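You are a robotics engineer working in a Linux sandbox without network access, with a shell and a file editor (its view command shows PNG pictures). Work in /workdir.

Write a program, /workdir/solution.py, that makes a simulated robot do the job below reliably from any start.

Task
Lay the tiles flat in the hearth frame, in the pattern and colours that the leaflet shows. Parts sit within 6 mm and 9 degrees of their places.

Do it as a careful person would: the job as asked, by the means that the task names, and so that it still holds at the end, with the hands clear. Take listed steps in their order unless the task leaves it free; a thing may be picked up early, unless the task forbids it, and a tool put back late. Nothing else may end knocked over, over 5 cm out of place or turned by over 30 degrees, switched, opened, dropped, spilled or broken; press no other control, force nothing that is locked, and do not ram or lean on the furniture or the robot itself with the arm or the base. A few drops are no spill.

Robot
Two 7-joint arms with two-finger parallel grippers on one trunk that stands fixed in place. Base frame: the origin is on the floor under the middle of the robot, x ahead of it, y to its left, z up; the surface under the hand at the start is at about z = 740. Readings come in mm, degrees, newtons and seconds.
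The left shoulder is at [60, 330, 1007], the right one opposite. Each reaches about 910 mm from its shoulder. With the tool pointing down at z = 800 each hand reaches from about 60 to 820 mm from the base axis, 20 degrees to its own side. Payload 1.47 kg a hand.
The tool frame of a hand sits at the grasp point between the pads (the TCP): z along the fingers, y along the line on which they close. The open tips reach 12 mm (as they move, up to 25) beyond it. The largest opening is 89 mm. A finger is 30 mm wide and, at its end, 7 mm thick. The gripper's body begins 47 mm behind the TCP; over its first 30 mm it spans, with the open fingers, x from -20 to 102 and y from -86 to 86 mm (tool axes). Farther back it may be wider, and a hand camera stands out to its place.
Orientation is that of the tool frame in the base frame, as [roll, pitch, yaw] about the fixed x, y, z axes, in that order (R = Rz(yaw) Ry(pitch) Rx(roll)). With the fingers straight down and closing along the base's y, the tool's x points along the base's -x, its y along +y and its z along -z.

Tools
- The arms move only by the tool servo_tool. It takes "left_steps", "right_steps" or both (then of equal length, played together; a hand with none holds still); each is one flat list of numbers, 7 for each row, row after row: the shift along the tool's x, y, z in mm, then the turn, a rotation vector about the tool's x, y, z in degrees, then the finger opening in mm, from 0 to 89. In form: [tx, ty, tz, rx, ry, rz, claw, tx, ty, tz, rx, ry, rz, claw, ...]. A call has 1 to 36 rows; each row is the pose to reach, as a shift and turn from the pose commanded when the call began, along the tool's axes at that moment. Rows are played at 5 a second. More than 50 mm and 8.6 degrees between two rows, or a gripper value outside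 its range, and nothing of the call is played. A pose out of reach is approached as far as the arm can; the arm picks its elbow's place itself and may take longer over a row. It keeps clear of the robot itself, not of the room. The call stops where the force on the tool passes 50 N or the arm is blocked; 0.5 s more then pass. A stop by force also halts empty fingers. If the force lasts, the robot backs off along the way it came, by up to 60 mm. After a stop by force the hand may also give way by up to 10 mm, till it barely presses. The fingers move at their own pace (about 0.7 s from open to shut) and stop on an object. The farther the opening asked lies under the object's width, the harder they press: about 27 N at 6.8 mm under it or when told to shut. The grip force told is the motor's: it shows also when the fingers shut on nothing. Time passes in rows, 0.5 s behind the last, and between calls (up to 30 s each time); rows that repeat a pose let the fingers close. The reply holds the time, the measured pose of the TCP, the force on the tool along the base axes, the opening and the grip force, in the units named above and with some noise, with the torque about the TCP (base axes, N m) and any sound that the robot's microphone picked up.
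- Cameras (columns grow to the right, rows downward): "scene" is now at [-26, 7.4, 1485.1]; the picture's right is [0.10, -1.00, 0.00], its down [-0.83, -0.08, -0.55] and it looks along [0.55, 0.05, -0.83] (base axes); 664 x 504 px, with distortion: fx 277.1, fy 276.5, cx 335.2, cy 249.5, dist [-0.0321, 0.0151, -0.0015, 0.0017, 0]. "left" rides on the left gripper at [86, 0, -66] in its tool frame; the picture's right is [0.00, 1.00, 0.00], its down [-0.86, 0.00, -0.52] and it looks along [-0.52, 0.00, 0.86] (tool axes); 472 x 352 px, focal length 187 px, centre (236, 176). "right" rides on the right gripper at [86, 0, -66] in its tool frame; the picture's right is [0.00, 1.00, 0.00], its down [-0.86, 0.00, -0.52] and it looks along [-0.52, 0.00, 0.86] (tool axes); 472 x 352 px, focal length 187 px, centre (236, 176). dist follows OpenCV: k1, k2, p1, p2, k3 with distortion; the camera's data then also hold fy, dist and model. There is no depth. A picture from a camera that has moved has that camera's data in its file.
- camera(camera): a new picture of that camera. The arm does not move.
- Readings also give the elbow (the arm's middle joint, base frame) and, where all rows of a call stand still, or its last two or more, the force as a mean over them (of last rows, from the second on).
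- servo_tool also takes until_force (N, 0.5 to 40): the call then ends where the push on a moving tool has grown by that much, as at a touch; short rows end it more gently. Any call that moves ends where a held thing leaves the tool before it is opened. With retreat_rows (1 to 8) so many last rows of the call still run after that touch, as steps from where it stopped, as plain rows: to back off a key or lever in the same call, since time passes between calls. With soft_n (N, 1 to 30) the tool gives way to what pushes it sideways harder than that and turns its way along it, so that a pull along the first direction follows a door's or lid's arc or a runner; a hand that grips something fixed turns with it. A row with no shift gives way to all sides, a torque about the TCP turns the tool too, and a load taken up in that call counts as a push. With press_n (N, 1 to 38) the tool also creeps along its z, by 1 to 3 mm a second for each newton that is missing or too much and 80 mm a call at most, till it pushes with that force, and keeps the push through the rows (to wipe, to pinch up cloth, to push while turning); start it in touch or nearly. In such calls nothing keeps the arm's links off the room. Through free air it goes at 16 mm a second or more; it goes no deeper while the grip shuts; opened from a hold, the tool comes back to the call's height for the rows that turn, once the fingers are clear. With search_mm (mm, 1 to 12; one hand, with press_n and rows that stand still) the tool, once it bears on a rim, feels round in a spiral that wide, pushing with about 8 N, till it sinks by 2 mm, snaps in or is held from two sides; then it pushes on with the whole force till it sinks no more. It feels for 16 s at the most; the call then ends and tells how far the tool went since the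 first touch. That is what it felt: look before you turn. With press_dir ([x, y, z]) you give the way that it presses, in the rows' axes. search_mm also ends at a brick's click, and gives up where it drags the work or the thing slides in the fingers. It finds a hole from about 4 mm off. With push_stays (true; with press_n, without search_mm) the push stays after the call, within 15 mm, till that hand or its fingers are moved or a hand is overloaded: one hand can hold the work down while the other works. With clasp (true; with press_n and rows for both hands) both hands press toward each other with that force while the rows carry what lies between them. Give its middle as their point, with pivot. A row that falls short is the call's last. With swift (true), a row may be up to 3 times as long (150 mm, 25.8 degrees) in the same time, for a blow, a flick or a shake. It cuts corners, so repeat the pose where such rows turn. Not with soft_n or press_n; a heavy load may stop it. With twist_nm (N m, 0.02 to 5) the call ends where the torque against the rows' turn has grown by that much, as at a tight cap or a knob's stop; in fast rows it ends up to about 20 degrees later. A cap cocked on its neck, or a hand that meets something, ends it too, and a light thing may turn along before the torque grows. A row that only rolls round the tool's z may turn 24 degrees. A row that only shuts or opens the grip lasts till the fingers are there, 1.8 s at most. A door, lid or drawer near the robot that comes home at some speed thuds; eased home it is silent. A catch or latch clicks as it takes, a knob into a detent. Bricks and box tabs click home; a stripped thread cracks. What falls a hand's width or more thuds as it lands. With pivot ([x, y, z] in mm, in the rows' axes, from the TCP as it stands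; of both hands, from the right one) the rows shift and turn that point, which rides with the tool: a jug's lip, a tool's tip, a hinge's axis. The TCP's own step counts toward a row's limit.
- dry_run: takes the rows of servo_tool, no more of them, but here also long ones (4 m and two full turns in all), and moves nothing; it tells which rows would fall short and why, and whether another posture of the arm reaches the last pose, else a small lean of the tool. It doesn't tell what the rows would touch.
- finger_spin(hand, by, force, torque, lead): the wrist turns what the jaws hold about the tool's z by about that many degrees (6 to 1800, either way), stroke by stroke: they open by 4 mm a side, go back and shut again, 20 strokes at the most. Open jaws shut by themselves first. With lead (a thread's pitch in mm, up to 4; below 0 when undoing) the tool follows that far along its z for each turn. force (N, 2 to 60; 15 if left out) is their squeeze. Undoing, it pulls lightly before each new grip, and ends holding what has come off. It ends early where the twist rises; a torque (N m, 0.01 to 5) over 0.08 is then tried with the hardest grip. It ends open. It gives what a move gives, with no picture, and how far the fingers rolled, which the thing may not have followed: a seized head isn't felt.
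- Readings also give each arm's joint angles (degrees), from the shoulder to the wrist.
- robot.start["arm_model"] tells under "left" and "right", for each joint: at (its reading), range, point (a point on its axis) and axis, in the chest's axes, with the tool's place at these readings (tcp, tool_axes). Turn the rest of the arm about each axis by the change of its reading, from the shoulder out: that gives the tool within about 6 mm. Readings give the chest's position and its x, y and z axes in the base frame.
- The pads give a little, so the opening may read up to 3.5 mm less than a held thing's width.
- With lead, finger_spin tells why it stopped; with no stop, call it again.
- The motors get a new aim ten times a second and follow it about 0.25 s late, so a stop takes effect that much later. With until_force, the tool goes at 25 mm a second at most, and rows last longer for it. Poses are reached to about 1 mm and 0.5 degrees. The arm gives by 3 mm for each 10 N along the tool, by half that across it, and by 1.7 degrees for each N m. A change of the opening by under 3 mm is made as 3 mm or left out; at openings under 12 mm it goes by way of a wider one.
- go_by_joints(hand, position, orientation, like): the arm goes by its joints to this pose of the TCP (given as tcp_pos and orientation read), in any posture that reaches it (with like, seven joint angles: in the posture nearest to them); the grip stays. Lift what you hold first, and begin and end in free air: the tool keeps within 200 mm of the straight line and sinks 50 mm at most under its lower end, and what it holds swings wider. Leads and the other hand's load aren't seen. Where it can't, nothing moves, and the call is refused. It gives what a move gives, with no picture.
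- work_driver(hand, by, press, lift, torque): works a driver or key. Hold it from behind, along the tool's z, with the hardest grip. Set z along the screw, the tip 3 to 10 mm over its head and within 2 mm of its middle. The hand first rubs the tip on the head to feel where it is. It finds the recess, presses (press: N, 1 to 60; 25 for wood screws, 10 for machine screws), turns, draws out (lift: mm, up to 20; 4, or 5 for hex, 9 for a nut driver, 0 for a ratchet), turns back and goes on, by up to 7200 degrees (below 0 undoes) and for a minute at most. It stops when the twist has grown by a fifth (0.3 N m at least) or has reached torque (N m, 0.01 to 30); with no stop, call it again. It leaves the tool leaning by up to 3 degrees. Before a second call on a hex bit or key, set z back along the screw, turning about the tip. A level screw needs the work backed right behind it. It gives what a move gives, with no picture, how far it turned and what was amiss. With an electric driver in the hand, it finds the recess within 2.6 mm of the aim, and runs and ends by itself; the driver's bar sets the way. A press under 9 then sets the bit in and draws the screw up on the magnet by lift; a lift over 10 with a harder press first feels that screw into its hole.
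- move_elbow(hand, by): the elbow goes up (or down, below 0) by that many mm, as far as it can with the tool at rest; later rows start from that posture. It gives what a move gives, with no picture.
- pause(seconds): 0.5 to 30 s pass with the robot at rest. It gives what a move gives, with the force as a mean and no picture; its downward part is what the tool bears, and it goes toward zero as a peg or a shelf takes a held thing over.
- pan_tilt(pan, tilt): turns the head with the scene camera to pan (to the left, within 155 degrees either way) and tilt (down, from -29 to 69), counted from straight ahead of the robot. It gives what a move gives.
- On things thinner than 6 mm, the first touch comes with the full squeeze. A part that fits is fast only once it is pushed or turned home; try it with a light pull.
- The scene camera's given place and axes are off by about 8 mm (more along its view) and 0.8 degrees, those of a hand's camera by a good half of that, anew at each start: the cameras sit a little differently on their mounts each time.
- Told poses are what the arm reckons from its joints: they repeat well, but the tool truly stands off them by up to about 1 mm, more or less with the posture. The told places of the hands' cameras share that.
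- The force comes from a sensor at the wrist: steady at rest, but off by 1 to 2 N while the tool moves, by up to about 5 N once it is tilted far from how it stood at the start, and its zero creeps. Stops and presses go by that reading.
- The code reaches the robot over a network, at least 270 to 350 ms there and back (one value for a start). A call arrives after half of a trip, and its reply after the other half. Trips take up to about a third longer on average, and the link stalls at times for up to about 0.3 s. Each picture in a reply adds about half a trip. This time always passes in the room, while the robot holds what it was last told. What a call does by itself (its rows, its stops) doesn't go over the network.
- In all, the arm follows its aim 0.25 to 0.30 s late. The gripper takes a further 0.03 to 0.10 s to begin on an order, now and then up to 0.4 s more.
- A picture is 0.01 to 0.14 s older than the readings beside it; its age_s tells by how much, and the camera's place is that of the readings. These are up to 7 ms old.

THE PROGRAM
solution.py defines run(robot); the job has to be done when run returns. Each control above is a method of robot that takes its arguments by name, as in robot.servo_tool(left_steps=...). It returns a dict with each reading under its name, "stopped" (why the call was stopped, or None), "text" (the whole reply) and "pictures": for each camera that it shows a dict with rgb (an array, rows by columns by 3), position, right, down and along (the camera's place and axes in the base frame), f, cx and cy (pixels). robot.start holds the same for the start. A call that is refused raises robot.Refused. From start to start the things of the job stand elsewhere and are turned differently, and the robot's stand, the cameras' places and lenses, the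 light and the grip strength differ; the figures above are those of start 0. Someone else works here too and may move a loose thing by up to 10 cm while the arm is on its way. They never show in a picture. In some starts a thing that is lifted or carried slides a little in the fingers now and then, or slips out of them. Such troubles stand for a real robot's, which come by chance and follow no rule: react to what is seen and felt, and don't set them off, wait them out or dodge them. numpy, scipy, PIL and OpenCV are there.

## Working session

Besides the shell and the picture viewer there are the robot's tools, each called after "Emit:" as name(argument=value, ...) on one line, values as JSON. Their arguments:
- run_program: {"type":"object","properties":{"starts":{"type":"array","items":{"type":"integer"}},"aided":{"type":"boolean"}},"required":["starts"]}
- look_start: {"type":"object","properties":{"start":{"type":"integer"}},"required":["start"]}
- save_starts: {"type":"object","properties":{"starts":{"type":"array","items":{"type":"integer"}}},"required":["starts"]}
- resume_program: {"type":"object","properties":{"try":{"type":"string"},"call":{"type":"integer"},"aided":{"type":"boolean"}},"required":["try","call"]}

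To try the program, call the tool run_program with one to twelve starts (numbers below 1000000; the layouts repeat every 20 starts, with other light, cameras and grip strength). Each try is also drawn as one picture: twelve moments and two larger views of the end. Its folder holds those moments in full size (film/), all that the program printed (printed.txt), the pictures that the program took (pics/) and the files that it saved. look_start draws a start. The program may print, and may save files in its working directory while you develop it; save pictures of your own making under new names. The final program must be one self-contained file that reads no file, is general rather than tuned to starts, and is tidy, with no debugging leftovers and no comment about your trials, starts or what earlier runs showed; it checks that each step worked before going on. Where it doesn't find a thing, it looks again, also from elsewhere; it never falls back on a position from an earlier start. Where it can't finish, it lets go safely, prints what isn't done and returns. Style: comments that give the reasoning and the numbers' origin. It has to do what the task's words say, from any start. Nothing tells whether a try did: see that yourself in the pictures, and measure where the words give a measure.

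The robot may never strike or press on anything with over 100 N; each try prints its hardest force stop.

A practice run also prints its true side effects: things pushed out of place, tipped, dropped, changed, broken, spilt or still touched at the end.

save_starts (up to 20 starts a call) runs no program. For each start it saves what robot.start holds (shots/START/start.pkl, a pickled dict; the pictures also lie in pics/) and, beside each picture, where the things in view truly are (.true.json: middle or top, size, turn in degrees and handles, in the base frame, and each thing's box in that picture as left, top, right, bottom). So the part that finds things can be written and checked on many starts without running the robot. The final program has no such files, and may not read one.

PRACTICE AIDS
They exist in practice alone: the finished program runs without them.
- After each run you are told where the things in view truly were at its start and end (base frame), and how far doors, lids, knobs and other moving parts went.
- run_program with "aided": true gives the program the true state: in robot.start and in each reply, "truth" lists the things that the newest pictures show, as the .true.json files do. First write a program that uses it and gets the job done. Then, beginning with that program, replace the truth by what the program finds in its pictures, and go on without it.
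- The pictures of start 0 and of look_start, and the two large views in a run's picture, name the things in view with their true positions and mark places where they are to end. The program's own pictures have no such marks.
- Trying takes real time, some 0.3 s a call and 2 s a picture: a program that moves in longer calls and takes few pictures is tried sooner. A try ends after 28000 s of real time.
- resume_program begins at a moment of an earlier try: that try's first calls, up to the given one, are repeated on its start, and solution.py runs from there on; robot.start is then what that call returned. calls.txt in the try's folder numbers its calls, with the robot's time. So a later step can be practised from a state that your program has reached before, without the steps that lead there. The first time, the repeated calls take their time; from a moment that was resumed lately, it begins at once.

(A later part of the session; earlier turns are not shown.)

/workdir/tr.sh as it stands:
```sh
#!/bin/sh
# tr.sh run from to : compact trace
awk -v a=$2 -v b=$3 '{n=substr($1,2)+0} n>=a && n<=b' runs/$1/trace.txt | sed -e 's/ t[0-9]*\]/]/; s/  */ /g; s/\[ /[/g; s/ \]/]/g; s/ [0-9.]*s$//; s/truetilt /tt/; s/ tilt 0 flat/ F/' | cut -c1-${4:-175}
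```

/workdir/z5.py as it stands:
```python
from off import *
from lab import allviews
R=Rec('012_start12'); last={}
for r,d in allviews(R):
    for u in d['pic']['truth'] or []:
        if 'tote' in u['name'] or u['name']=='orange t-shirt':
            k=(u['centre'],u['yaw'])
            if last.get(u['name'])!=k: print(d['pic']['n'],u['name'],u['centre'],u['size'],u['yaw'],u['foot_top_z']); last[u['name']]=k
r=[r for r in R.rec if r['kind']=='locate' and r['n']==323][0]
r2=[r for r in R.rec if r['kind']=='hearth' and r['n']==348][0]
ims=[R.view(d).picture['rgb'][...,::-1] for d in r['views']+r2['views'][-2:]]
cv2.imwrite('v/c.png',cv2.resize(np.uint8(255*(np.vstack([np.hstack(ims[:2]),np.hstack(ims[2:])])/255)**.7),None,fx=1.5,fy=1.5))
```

View /workdir/v/c.png

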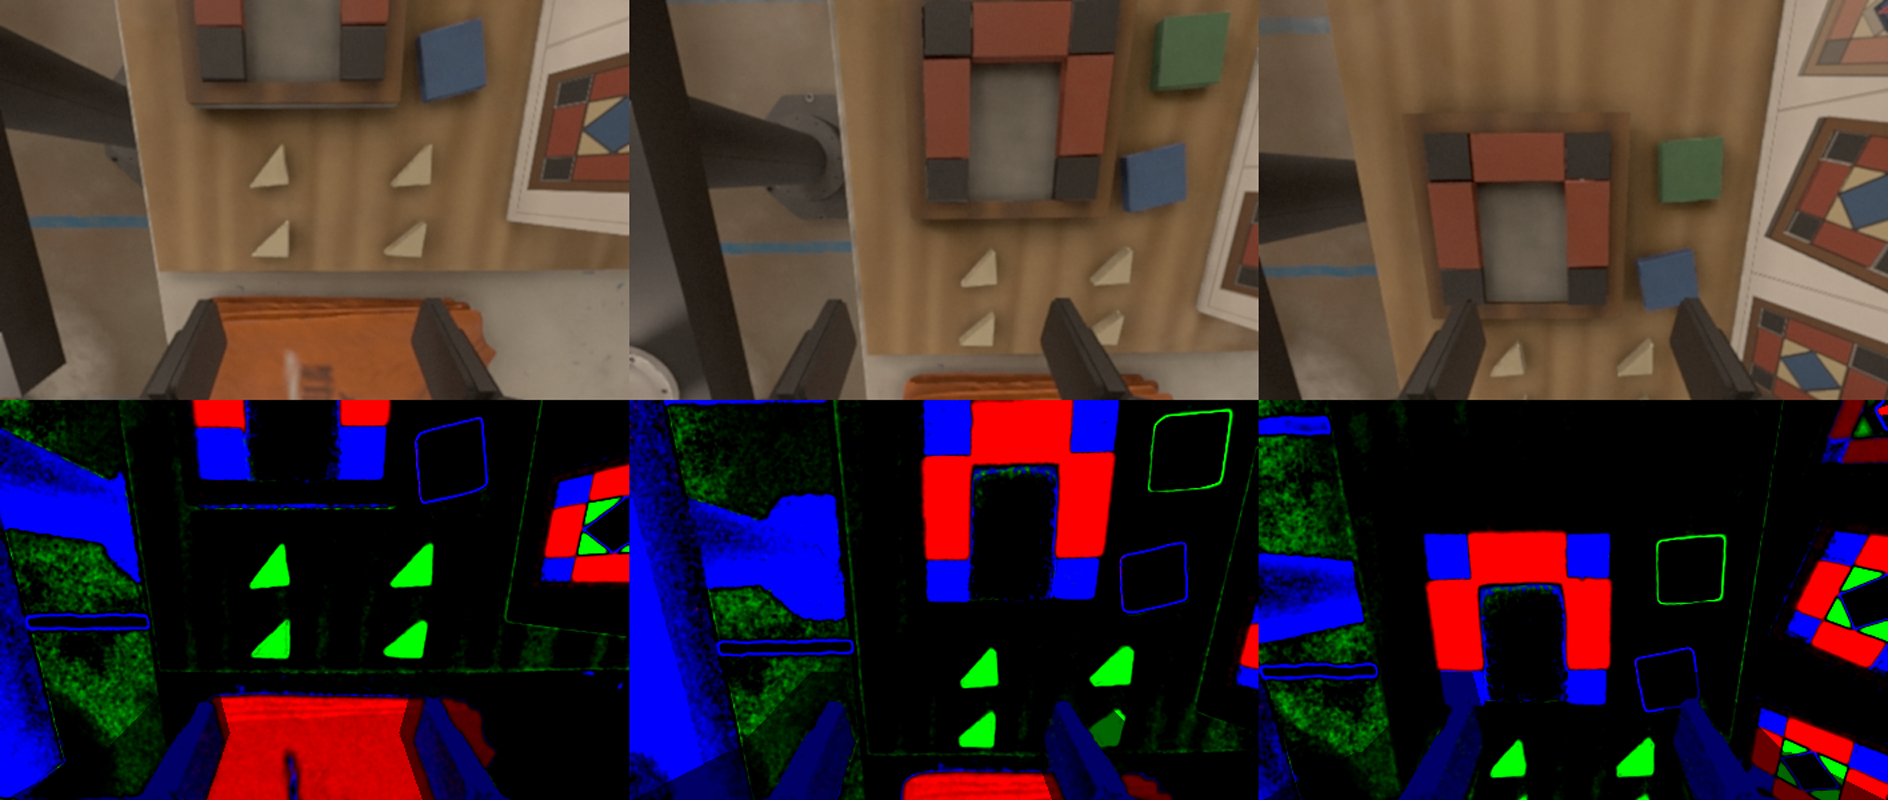

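```bash
cd /workdir && sed -i "s/k=(u\['centre'\],u\['yaw'\])/k=(u['centre'],u.get('yaw'))/; s/u\['size'\],u\['yaw'\],u\['foot_top_z'\]/u.get('size'),u.get('yaw'),u.get('foot_top_z')/" z5.py && python3 z5.py | head -20; ./tr.sh 012_start12 470 490 150 | grep "take\|ASIDE"
```

```text
47 orange t-shirt [558.0, 436.0, 788.0] None None None
61 laundry tote [580.0, 445.0, 782.0] [225.0, 295.0, 85.0] -90.0 [740.0, 825.0]
168 orange t-shirt [558.0, 437.0, 788.0] None None None
300 orange t-shirt [578.0, 431.0, 787.0] None None None
321 laundry tote [601.0, 438.0, 782.0] [225.0, 295.0, 85.0] -91.0 [740.0, 825.0]
399 laundry tote [601.0, 439.0, 782.0] [225.0, 295.0, 85.0] -91.0 [740.0, 825.0]
412 orange t-shirt [578.0, 432.0, 787.0] None None None
462 orange t-shirt [578.0, 433.0, 787.0] None None None
495 laundry tote [601.0, 440.0, 782.0] [225.0, 295.0, 85.0] -91.0 [740.0, 825.0]
508 orange t-shirt [578.0, 434.0, 787.0] None None None
508 laundry tote [601.0, 441.0, 782.0] [225.0, 295.0, 85.0] -91.0 [740.0, 825.0]
[478] take right cost 0 [600. -69.2 796.7] yaw 90 twist 64 [0. -0.] w 39.0 open 51 depth 5.5 True
[482] taken True gap 38.7 off [0.2 0. -0.2]
```

View /workdir/v/c.png

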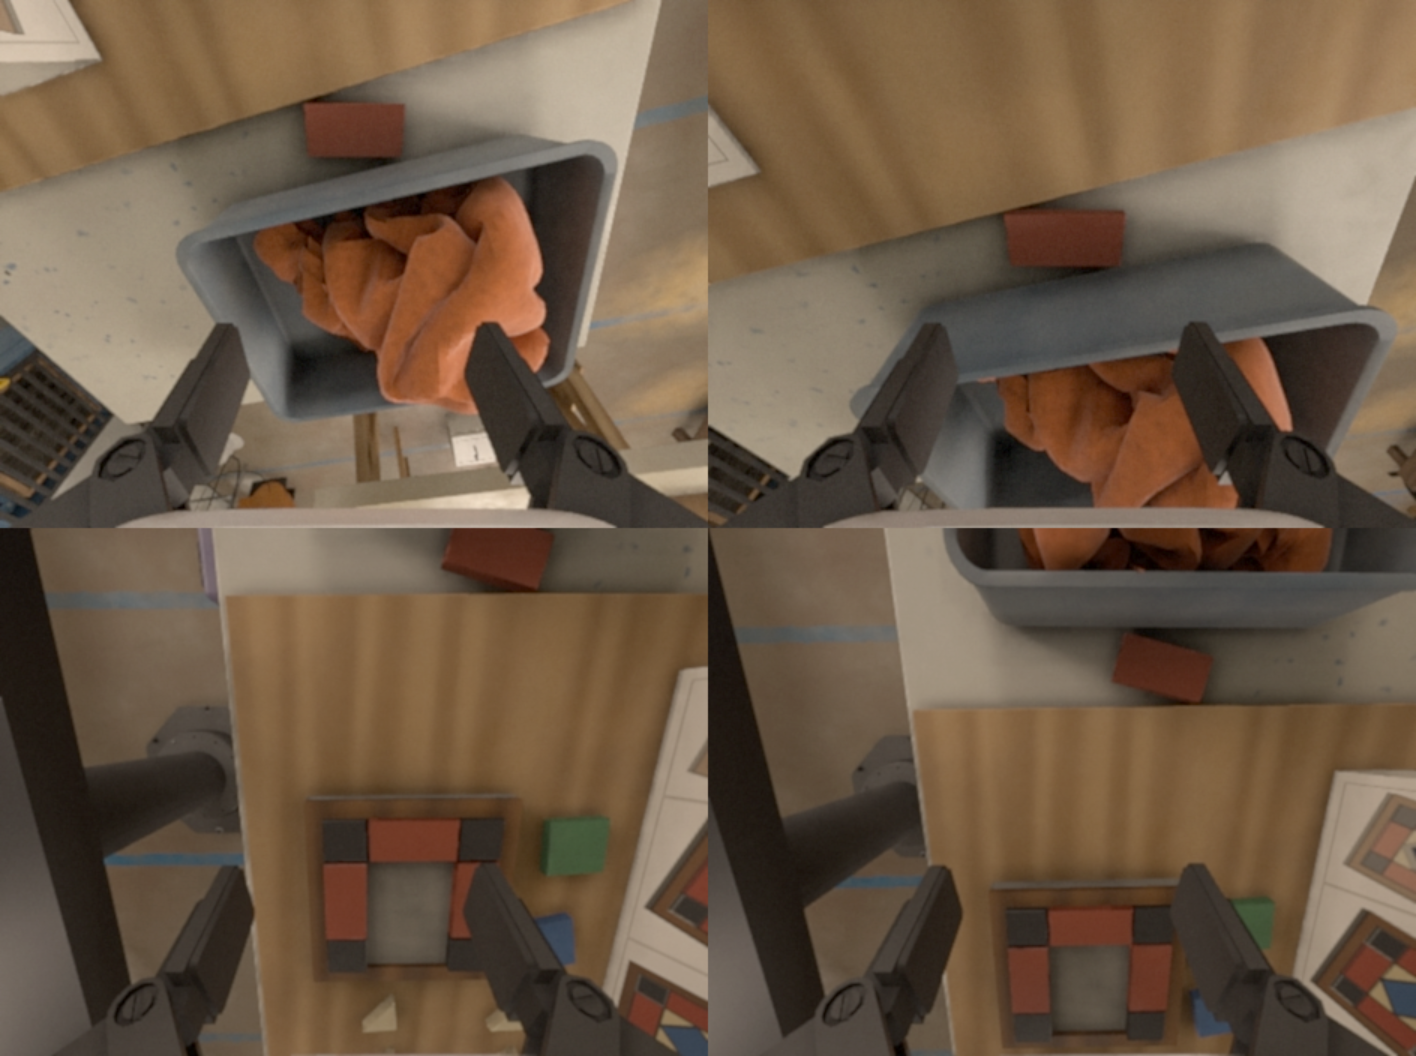

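```bash
cd /workdir && n=$(grep "fingers missed" runs/012_start14/trace.txt | head -1 | sed 's/^\[\([0-9]*\).*/\1/'); ./tr.sh 012_start14 $((n-12)) 760 165 | grep -v "hearth\|locate 7 [rbg]\|locate 4 black\|SEAT\|REVIEW\|SURVEY\|survey\|locate 4 red\|STOP" | sed 's/locate/L/; s/flat [0-9.]* //' | head -75
```

```text
[298] L 2 cream [458.8 61.4 771.5] yaw 135.3 F ov 0.88 cert 1.42 free +0.03 (tilt 1 dz 1.0) | err [0.3 2.2 0.] -0.7 tt0
[298] HANDLE cream [340.1 90.7 758.5] yaw 50.2 F 2
[302] L 2 cream [342.2 91.3 758.5] yaw 49.9 F ov 0.92 cert 1.26 free +0.09 (tilt 5 dz 2.7) | err [1.7 0.5 0.] -0.1 tt0
[302] take left cost 12 [342.2 91.3 784.5] yaw 50 twist 90 [-0. -0.] w 27.4 open 39 depth 5.5 True
[306] PRINT Setback: the fingers missed the triangle.
[322] L 7 cream [356.3 26.6 758.5] yaw 54.0 F ov 0.93 cert 1.23 free +0.00 (tilt 3 dz -0.2) | err [0.4 1.5 0.] -0.0 tt0
[330] L 4 cream [458.8 61.1 771.5] yaw 135.1 F ov 0.84 cert 1.08 free +0.13 (tilt 2 dz 1.6) | err [0.3 1.9 0.] -0.9 tt0
[330] L 4 cream [521.8 60.6 771.5] yaw -135.5 F ov 0.88 cert 1.14 free +0.14 (tilt 3 dz 1.3) | err [-0.9 1.3 0.] -0.5 tt0
[330] SLIDE black [551.4 152.3 771.5] yaw -90.0 F [1.2 2.2] 0.3
[330] DRAG black [551.4 152.3 771.5] yaw -90.0 F [1.2 2.2] 0.3
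[332] feel True [0.1 0.2 16.2] F [0.2 0.1 0.2] T [-0.02 0.04 0.]
[339] L 2 black [552.3 151.7 771.5] yaw -90.8 F ov 0.90 cert 1.20 free +0.01 (tilt 1 dz -0.2) | err [0.3 0.7 0.] -0.8 tt0
[339] SLIDE black [552.3 151.7 771.5] yaw -90.8 F [-0.5 2.7] 0.8
[339] DRAG black [552.3 151.7 771.5] yaw -90.8 F [-0.5 2.7] 0.8
[341] feel True [0.2 0.1 16.1] F [-0.1 -0.2 0.3] T [0.01 0. 0.01]
[348] L 2 black [552.3 151.9 771.5] yaw -1.0 F ov 0.90 cert 1.16 free +0.00 (tilt 1 dz -0.0) | err [0.3 0.9 0.] -1.0 tt0
[348] SLIDE black [549.6 28.5 771.5] yaw -0.8 F [2.2 0.8] 0.8
[348] DRAG black [549.6 28.5 771.5] yaw -0.8 F [2.2 0.8] 0.8
[350] feel True [-0.5 -0.3 16.3] F [0.1 0.1 0.3] T [0.02 0.02 0.01]
[357] L 2 black [552.6 28.6 771.5] yaw -0.7 F ov 0.84 cert 1.03 free +-0.01 (tilt 6 dz 2.1) | err [0.6 0.6 0.] -0.7 tt0
[357] SLIDE black [552.6 28.6 771.5] yaw -0.7 F [1.2 2.6] 1.1
[357] DRAG black [552.6 28.6 771.5] yaw -0.7 F [1.2 2.6] 1.1
[359] feel True [0.5 -0.2 16.3] F [-0.3 -0.1 0.3] T [0.03 -0.03 0.]
[366] L 2 black [552.8 28.7 771.5] yaw 179.6 F ov 0.83 cert 1.01 free +0.01 (tilt 4 dz 1.7) | err [0.8 0.7 0.] -0.4 tt0
[366] SLIDE red [492. 153.3 771.5] yaw -0.4 F [-1.6 2.6] 0.8
[366] take left cost 0 [492. 153.3 796.7] yaw -0 twist 22 [-0. -0.] w 39.0 open 51 depth 5.5 True
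[370] taken True gap 38.6 off [-0.8 -0.2 0.4]
[379] L 2 red [490. 153.4 771.5] yaw 179.8 F ov 0.96 cert 1.47 free +0.05 (tilt 1 dz 2.0) | err [0. 1.4 0.] -0.2 tt0
[379] HANDLE cream [356.3 26.6 758.5] yaw 54.0 F 2
[383] L 2 cream [357.2 26. 760.9] yaw 53.4 tilt 11 ODD ov 0.93 cert 1.49 free +0.10 (tilt 11 dz 2.4) | err [1.3 0.9 2.4] -0.6 tt0
[387] L 4 cream [357.2 26. 758.5] yaw 54.0 F ov 0.92 cert 1.37 free +0.09 (tilt 2 dz 1.9) | err [1.3 1. 0.] -0.0 tt0
[387] take left cost 8 [357.2 26. 784.5] yaw 54 twist 100 [-0. -0.] w 27.4 open 39 depth 5.5 True
[391] taken True gap 27.7 off [-0.1 -0.1 -0.]
[391] lay [-31.9 31.9] yaw 45
[392] PRINT Setback: the tile slipped out of the fingers.
[410] L 7 cream [380.9 37.9 781.] yaw 22.2 tilt 78 ODD ov 0.92 cert 1.32 free +0.79 (tilt 78 dz 9.5) | err [-0.7 -9.9 10.5] -15.8 tt79
[410] HANDLE cream [380.9 37.9 781.] yaw 22.2 tilt 78 ODD 2
[414] L 2 cream [381.6 37.8 780.4] yaw 24.9 tilt 76 ODD ov 0.93 cert 1.30 free +0.54 (tilt 76 dz 8.9) | err [0.1 -10. 9.9] -13.1 tt79
[418] L 4 cream [381.7 37.7 780.9] yaw 24.1 tilt 76 ODD ov 0.93 cert 1.25 free +0.80 (tilt 76 dz 9.4) | err [0.1 -10.1 10.4] -13.9 tt79
[418] take left cost 194 [374.3 34. 778.4] yaw 11 twist 55 [-0. -0.] w 22.1 open 28 depth 9.8 False
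[421] PRINT Setback: a finger came down on something by the triangle.
[439] L 7 cream [389.4 39.4 770.2] yaw -164.4 tilt 80 ODD ov 0.49 cert 0.49 free +0.30 (tilt 80 dz -1.3) | err [7.8 -8.4 -0.3] 157.6 tt79
[439] L 7 cream [383.4 33.3 781.9] yaw -173.1 tilt 24 ODD ov 0.67 cert 0.58 free +0.18 (tilt 24 dz 10.4) | err [1.8 -14.5 11.4] 148.9 tt79
[439] L 7 cream [381.3 37.9 781.3] yaw 24.1 tilt 77 ODD ov 0.92 cert 1.35 free +0.74 (tilt 77 dz 9.8) | err [-0.3 -9.9 10.8] -13.9 tt79
[439] HANDLE cream [381.3 37.9 781.3] yaw 24.1 tilt 77 ODD 2
[443] L 2 cream [381.8 37.6 781.2] yaw -155.3 tilt 76 ODD ov 0.92 cert 1.26 free +0.57 (tilt 76 dz 9.7) | err [0.2 -10.2 10.7] 166.7 tt79
[447] L 4 cream [381.7 37.5 781.7] yaw -156.7 tilt 77 ODD ov 0.92 cert 1.23 free +0.88 (tilt 77 dz 10.2) | err [0.1 -10.3 11.2] 165.3 tt79
[447] take left cost 192 [374.2 33.9 778.9] yaw 11 twist 55 [-0. -0.] w 21.6 open 28 depth 10.0 False
[450] PRINT Setback: a finger came down on something by the triangle.
[468] L 7 cream [381.2 37.6 781.5] yaw -155.2 tilt 76 ODD ov 0.92 cert 1.36 free +0.82 (tilt 76 dz 10.0) | err [-0.4 -10.2 11.] 166.8 tt79
[468] HANDLE cream [381.2 37.6 781.5] yaw -155.2 tilt 76 ODD 2
[472] L 2 cream [388.3 35.2 773.] yaw -167.7 tilt 12 ODD ov 0.68 cert 0.60 free +0.06 (tilt 12 dz 1.5) | err [6.8 -12.5 2.5] 154.3 tt79
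[476] L 4 cream [387.5 38.8 781.6] yaw 25.4 tilt 80 ODD ov 0.60 cert 0.42 free +0.23 (tilt 80 dz 10.1) | err [5.9 -9. 11.1] -12.6 tt79
[476] PRINT Setback: the triangle is not where it was.
[494] L 7 cream [381. 37.8 780.9] yaw 23.2 tilt 78 ODD ov 0.91 cert 1.32 free +0.82 (tilt 78 dz 9.4) | err [-0.6 -10. 10.4] -14.8 tt79
[494] HANDLE cream [381. 37.8 780.9] yaw 23.2 tilt 78 ODD 2
[498] L 2 cream [395. 40.7 779.8] yaw 167.5 tilt 80 ODD ov 0.77 cert 0.83 free +0.30 (tilt 80 dz 8.3) | err [13.5 -7.1 9.3] 129.5 tt79
[502] L 4 cream [381.4 37.5 780.5] yaw 24.2 tilt 76 ODD ov 0.94 cert 1.23 free +0.78 (tilt 76 dz 9.0) | err [-0.1 -10.3 10.] -13.8 tt79
[502] take left cost 193 [374. 33.8 778.4] yaw 12 twist 55 [-0. -0.] w 21.8 open 28 depth 9.4 False
[507] PRINT Setback: a finger came down on something by the triangle.
[525] L 7 cream [387.2 38.8 775.6] yaw -123.1 tilt 79 ODD ov 0.70 cert 0.66 free +0.36 (tilt 79 dz 4.1) | err [5.4 -9.2 5.1] -160.1 tt79
[525] L 7 cream [389.2 39.5 778.8] yaw -123.2 tilt 77 ODD ov 0.69 cert 0.68 free +0.44 (tilt 77 dz 7.3) | err [7.4 -8.5 8.3] -160.2 tt79
[525] L 7 cream [383.1 33.7 780.5] yaw -174.5 tilt 22 ODD ov 0.67 cert 0.55 free +0.22 (tilt 22 dz 9.0) | err [1.4 -14.2 10.] 148.5 tt79
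[525] L 7 cream [381.1 37.6 781.1] yaw -154.0 tilt 74 ODD ov 0.91 cert 1.32 free +0.86 (tilt 74 dz 9.6) | err [-0.6 -10.4 10.6] 169.0 tt79
[525] HANDLE cream [381.1 37.6 781.1] yaw -154.0 tilt 74 ODD 2
[529] L 2 cream [381.2 37.5 780.3] yaw -155.2 tilt 76 ODD ov 0.93 cert 1.27 free +0.55 (tilt 76 dz 8.8) | err [-0.6 -10.4 9.8] 167.8 tt79
[533] L 4 cream [381.5 37.6 780.7] yaw 23.4 tilt 77 ODD ov 0.93 cert 1.23 free +0.78 (tilt 77 dz 9.2) | err [-0.3 -10.3 10.2] -13.6 tt79
[533] take left cost 192 [374. 34.1 778.4] yaw 11 twist 54 [-0. -0.] w 21.7 open 28 depth 9.4 False
[539] taken False gap 12.9 off [-0.5 0.2 0.3]
[539] ASIDE
[541] feel True [0.5 -0.3 14.] F [0.4 -0.2 1.] T [0.01 0.02 0.02]
[560] L 7 cream [418.8 -71.8 762.] yaw 0.8 tilt 90 ODD ov 0.76 cert 0.72 free +0.14 (tilt 90 dz 3.5) | err [-3. -8.3 8.5] 46.8 tt90
[560] L 7 cream [411.3 -79.7 758.5] yaw 179.2 F ov 0.64 cert 0.58 free +0.03 (tilt 4 dz 1.9) | err [-10.5 -16.2 5.] -134.8 tt90
[560] L 7 cream [411.4 -79.6 758.5] yaw 179.2 F ov 0.64 cert 0.58 free +0.03 (tilt 6 dz 2.5) | err [-10.5 -16.2 5.] -134.8 tt90
[560] L 7 cream [839. 116.5 777.7] yaw 8.3 tilt 44 ODD ov 0.00 cert 0.00 free +0.12 (tilt 44 dz 6.2) | err [316.3 56.2 6.2] 143.3 tt0
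```

```bash
cd /workdir && ls && cat mk.sh && cat ed.py && cat parts/1_geometry.py
```

```text
__pycache__
aided1.py
c1.py
c2.py
c3.py
e1.py
ed.py
ev1.py
ev2.py
ev_h.py
ev_l.py
ev_o.py
ev_o2.py
ev_o3.py
ev_s.py
final.py
g1.py
h1.py
h2.py
h3.py
he1.py
lab.py
lg.py
mk.sh
mont.py
off.py
p1.py
p2.py
p3.py
p4.py
parts
parts_v1
parts_v2
pics
pl.py
runs
shots
solution.py
start0
t1.py
t2.py
t3.py
t4.py
t5.py
t6.py
t7.py
tr.sh
truth.py
v
vw.py
z1.py
z2.py
z3.py
z4.py
z5.py
#!/bin/sh
cd /workdir; cat parts/[1-4]_*.py > final.py
if [ "$1" = final ]; then cp final.py solution.py; else cat final.py parts/9_dev.py $1 > solution.py; fi
python3 -m py_compile solution.py && wc -l final.py
g='parts/1_geometry.py'; v='parts/2_vision.py'; a='parts/3_arm.py'; j='parts/4_job.py'; d='parts/9_dev.py'
def sub(f,a,b,cnt=1):
    s=open(f).read(); assert s.count(a)>=1,(f,a[:60]); assert cnt!=1 or s.count(a)==1,(f,a[:60],s.count(a)); open(f,'w').write(s.replace(a,b))
def between(f,a,b,new):
    s=open(f).read(); i=s.index(a); j=s.index(b,i); open(f,'w').write(s[:i]+new+s[j:])
"""Lays the hearth mosaic in the leaflet's order: squares, oblongs, triangles, centre.

The head camera finds the frame and reads the centre's colour off the leaflet. Each hand then
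feels the frame's floor and calibrates its camera on the rim. From there on one loop runs: look,
choose the next thing to do, do it, check it. Whatever goes amiss ends in a fresh survey.

Lengths are in mm, angles in degrees, forces in N; places are in the base frame.
"""
from collections import namedtuple
from contextlib import suppress
from functools import cached_property, lru_cache
from itertools import product

import cv2
import numpy as np
from scipy import ndimage
from scipy.optimize import least_squares
from scipy.spatial.transform import Rotation

# Measures of the kit. Heights follow from the table at 740: a 12 mm board, the frame's 13 mm
# slab on it, and 6 mm rails on that. Each hand zeroes its own height on the frame's floor.
TABLE, BOARD, FLOOR, RIM = 740, 752, 765, 771
INNER, OUTER = 83, 98    # half widths of the frame, inside and outside its rails
THICK = 13               # of every tile
CHAMFER = 1.5            # on all edges, as measured in close views; outlines lose half of it

# The joints (2 mm) have no room for a finger (7 mm), so a tile is held by its top only. With
# this much the finger tips stay over the rim while the tile stands on the floor.
GRIP_DEPTH = 5.5
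UP = np.array([0., 0., 1.])
RANDOM = np.random.default_rng(0)


class Mishap(Exception):
    """A step did not work out; the scene has to be surveyed anew."""


# ---------------------------------------------------------------------------------- geometry

def wrap(angle, period=360):
    return (angle + period / 2) % period - period / 2


def heading(angle):
    """The level unit vector at this angle from x."""
    return np.array([np.cos(np.radians(angle)), np.sin(np.radians(angle)), 0])


def bearing(vector):
    return float(np.degrees(np.arctan2(vector[1], vector[0])))


def apart(a, b):
    """Distance as seen from above."""
    return np.linalg.norm(np.asarray(a)[..., :2] - np.asarray(b)[..., :2], axis=-1)


def at_height(p, z):
    return np.array([p[0], p[1], z], float)


def turn(vector):
    return Rotation.from_rotvec(vector, degrees=True).as_matrix()


def tilt_of(axis):
    """The level rotation vector that takes the vertical to this axis."""
    hinge = np.cross(UP, axis)
    return hinge / max(np.linalg.norm(hinge), 1e-9) * np.degrees(np.arccos(np.clip(axis[2], -1, 1)))


def lattice(xs, ys, z=0):
    x, y = np.meshgrid(xs, ys, indexing='ij')
    return np.stack([x, y, np.full(x.shape, z)], -1).astype(float)


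def ramp(x, zero, one):
    return np.clip((x - zero) / (one - zero), 0, 1)


def rectangle(length, width):
    return np.array([(1, -1), (1, 1), (-1, 1), (-1, -1)]) * [length / 2, width / 2]


def creases(outline, low, high, spacing):
    """A prism's edges in short pieces: for each its middle, its extent, and the normals of the
    two faces that meet in it, as long as the face is wide. A clockwise outline gives a hollow."""
    corners = np.array([at_height(corner, low) for corner in outline])
    sides = np.roll(corners, -1, 0) - corners
    rise = (high - low) * UP
    normals, lid = np.cross(sides / np.linalg.norm(sides, axis=1)[:, None], rise), 20 * UP
    pieces = []
    for corner, side, normal, before in zip(corners, sides, normals, np.roll(normals, 1, 0)):
        for start, edge, face in ((corner + rise, side, lid), (corner, side, -lid), (corner, rise, before)):
            count = round(np.linalg.norm(edge) / spacing)
            pieces += [(start + edge * (k + .5) / count, edge / count, normal, face) for k in range(count)]
    return np.array(pieces)


class Shape:
    """A tile's prism. Its origin is midway between the two sides that the fingers take (±y)."""

    def __init__(self, name, outline, period):
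        self.name, self.period = name, period    # it looks the same after a turn by period
        self.outline = np.array(outline, float)
        self.edges = np.roll(self.outline, -1, 0) - self.outline
        self.normals = self.edges[:, ::-1] * [1, -1] / np.linalg.norm(self.edges, axis=1)[:, None]
        self.corners = np.array([[*c, z] for z in (THICK / 2, -THICK / 2) for c in self.outline])
        self.creases = creases(self.outline, (CHAMFER - THICK) / 2, (THICK - CHAMFER) / 2, 3.5)
        self.width = np.ptp(self.outline[:, 1])
        self.radius = np.linalg.norm(self.outline, axis=1).max()

    def outside(self, points):
        """How far points lie outside the outline; below 0 inside."""
        return (points[..., :2] @ self.normals.T - (self.normals * self.outline).sum(1)).max(-1)

    @lru_cache(None)
    def surface(self, spacing):
        """Points spread over all faces, each with its outward normal times its share of area."""
        def cells(length):
            count = max(2, round(length / spacing))
            return (np.arange(count) + .5) / count, length / count

        low, size = self.outline.min(0), np.ptp(self.outline, axis=0)
        (xs, dx), (ys, dy), (zs, dz) = cells(size[0]), cells(size[1]), cells(THICK)
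        face = lattice(low[0] + xs * size[0], low[1] + ys * size[1]).reshape(-1, 3)
        share = ramp(self.outside(face), dy / 2, -dy / 2)
        face, area = face[share > 0], share[share > 0, None] * dx * dy
        points = [face + UP * THICK / 2, face - UP * THICK / 2]
        areas = [area * UP, -area * UP]
        for start, edge, normal in zip(self.outline, self.edges, self.normals):
            steps, ds = cells(np.linalg.norm(edge))
            points.append([[*start + s * edge, (z - .5) * THICK] for s in steps for z in zs])
            areas.append([[*normal * ds * dz, 0]] * len(points[-1]))
        return np.vstack(points), np.vstack(areas)


SHAPES = {
    'black': Shape('square', rectangle(39, 39), 90),
    'red': Shape('oblong', rectangle(80, 39), 180),
    'cream': Shape('triangle', [(27, -13.7), (0, 13.7), (-27, -13.7)], 360),
    'blue': Shape('blue centre', rectangle(56, 56), 90),
    'green': Shape('green centre', rectangle(56, 56), 90),
}
COUNT = {'red': 4, 'cream': 4, 'blue': 1, 'green': 1, 'black': 4}

# A place of the pattern in the frame's axes: where the leaflet has it, and where it is aimed at.
Slot = namedtuple('Slot', 'colour place aim yaw')


def pattern(centre_colour):
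    """The leaflet's pattern in the order of its steps, with joints of 2 mm.

    All but the centre are aimed 1 mm nearer to the rails that they face. That is far inside the
    6 mm allowed, and leaves each later tile at least 3 mm of play to either side.
    """
    def slot(colour, angle, distance, outward, yaw):
        way = heading(angle)
        return Slot(colour, tuple(way * distance), tuple(way * (distance + outward)), yaw)

    corners, sides, root = range(45, 360, 90), range(0, 360, 90), np.sqrt(2)
    return ([slot('black', a, 61.5 * root, root, 0) for a in corners]
            + [slot('red', a, 61.5, 1, a - 90) for a in sides]
            + [slot('cream', a, 43.7, root, a - 90) for a in corners]
            + [slot(centre_colour, 0, 0, 0, 45)])


class Body:
    """Something rigid at the place p, with the axes R."""

    def __init__(self, p, R):
        self.p, self.R = np.array(p, float), R

    @property
    def yaw(self):
        return bearing(self.R[:, 0])

    def to_base(self, points):
        return np.asarray(points) @ self.R.T + self.p

    def to_local(self, points):
        return (np.asarray(points) - self.p) @ self.R


class Tile(Body):
    def __init__(self, colour, p, R, flat=False):
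        super().__init__(p, R)
        self.colour, self.shape = colour, SHAPES[colour]
        self.flat = flat        # it lies level, on the board or on the frame's floor
        self.checked = False    # it was seen from close by since anything last happened to it

    @property
    def corners(self):
        return self.to_base(self.shape.corners)

    @property
    def top(self):
        return self.corners[:, 2].max()

    @property
    def tilt(self):
        return tilt_of(self.R[:, 2] if self.R[2, 2] > 0 else -self.R[:, 2])

    @property
    def on_edge(self):
        return np.linalg.norm(self.tilt) > 55

    def skin(self):
        return np.vstack([self.to_base(self.shape.surface(2)[0]), self.corners])


class Frame(Body):
    """The hearth frame; its origin is the middle of its floor."""
    CREASES = np.vstack([
        creases(rectangle(2 * INNER, 2 * INNER)[::-1], 0, RIM - FLOOR - CHAMFER, 5),
        creases(rectangle(2 * OUTER, 2 * OUTER), BOARD - FLOOR, RIM - FLOOR - CHAMFER / 2, 5)])

    def __init__(self, p, yaw):
        super().__init__(at_height(p, FLOOR), turn(yaw * UP))

    def ring(self, points):
        """Distance from the middle, as the half width of the square through the points."""
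        return abs(self.to_local(points)[..., :2]).max(-1)

    def rails(self):
        rail = lattice([INNER, OUTER], [-OUTER, OUTER], RIM - FLOOR).reshape(-1, 3)
        return [self.to_base(rail @ turn(a * UP).T) for a in range(0, 360, 90)]

    def walls(self):
        """Points along the inside of the rails."""
        wall = lattice([INNER], np.linspace(-INNER, INNER, 84), RIM - FLOOR).reshape(-1, 3)
        return np.vstack([self.to_base(wall @ turn(a * UP).T) for a in range(0, 360, 90)])

    def error(self, tile, place, yaw):
        """How far a tile is from a place given in the frame's axes, in mm and in degrees."""
        return (float(apart(tile.p, self.to_base(place))),
                abs(wrap(tile.yaw - self.yaw - yaw, tile.shape.period)))
```

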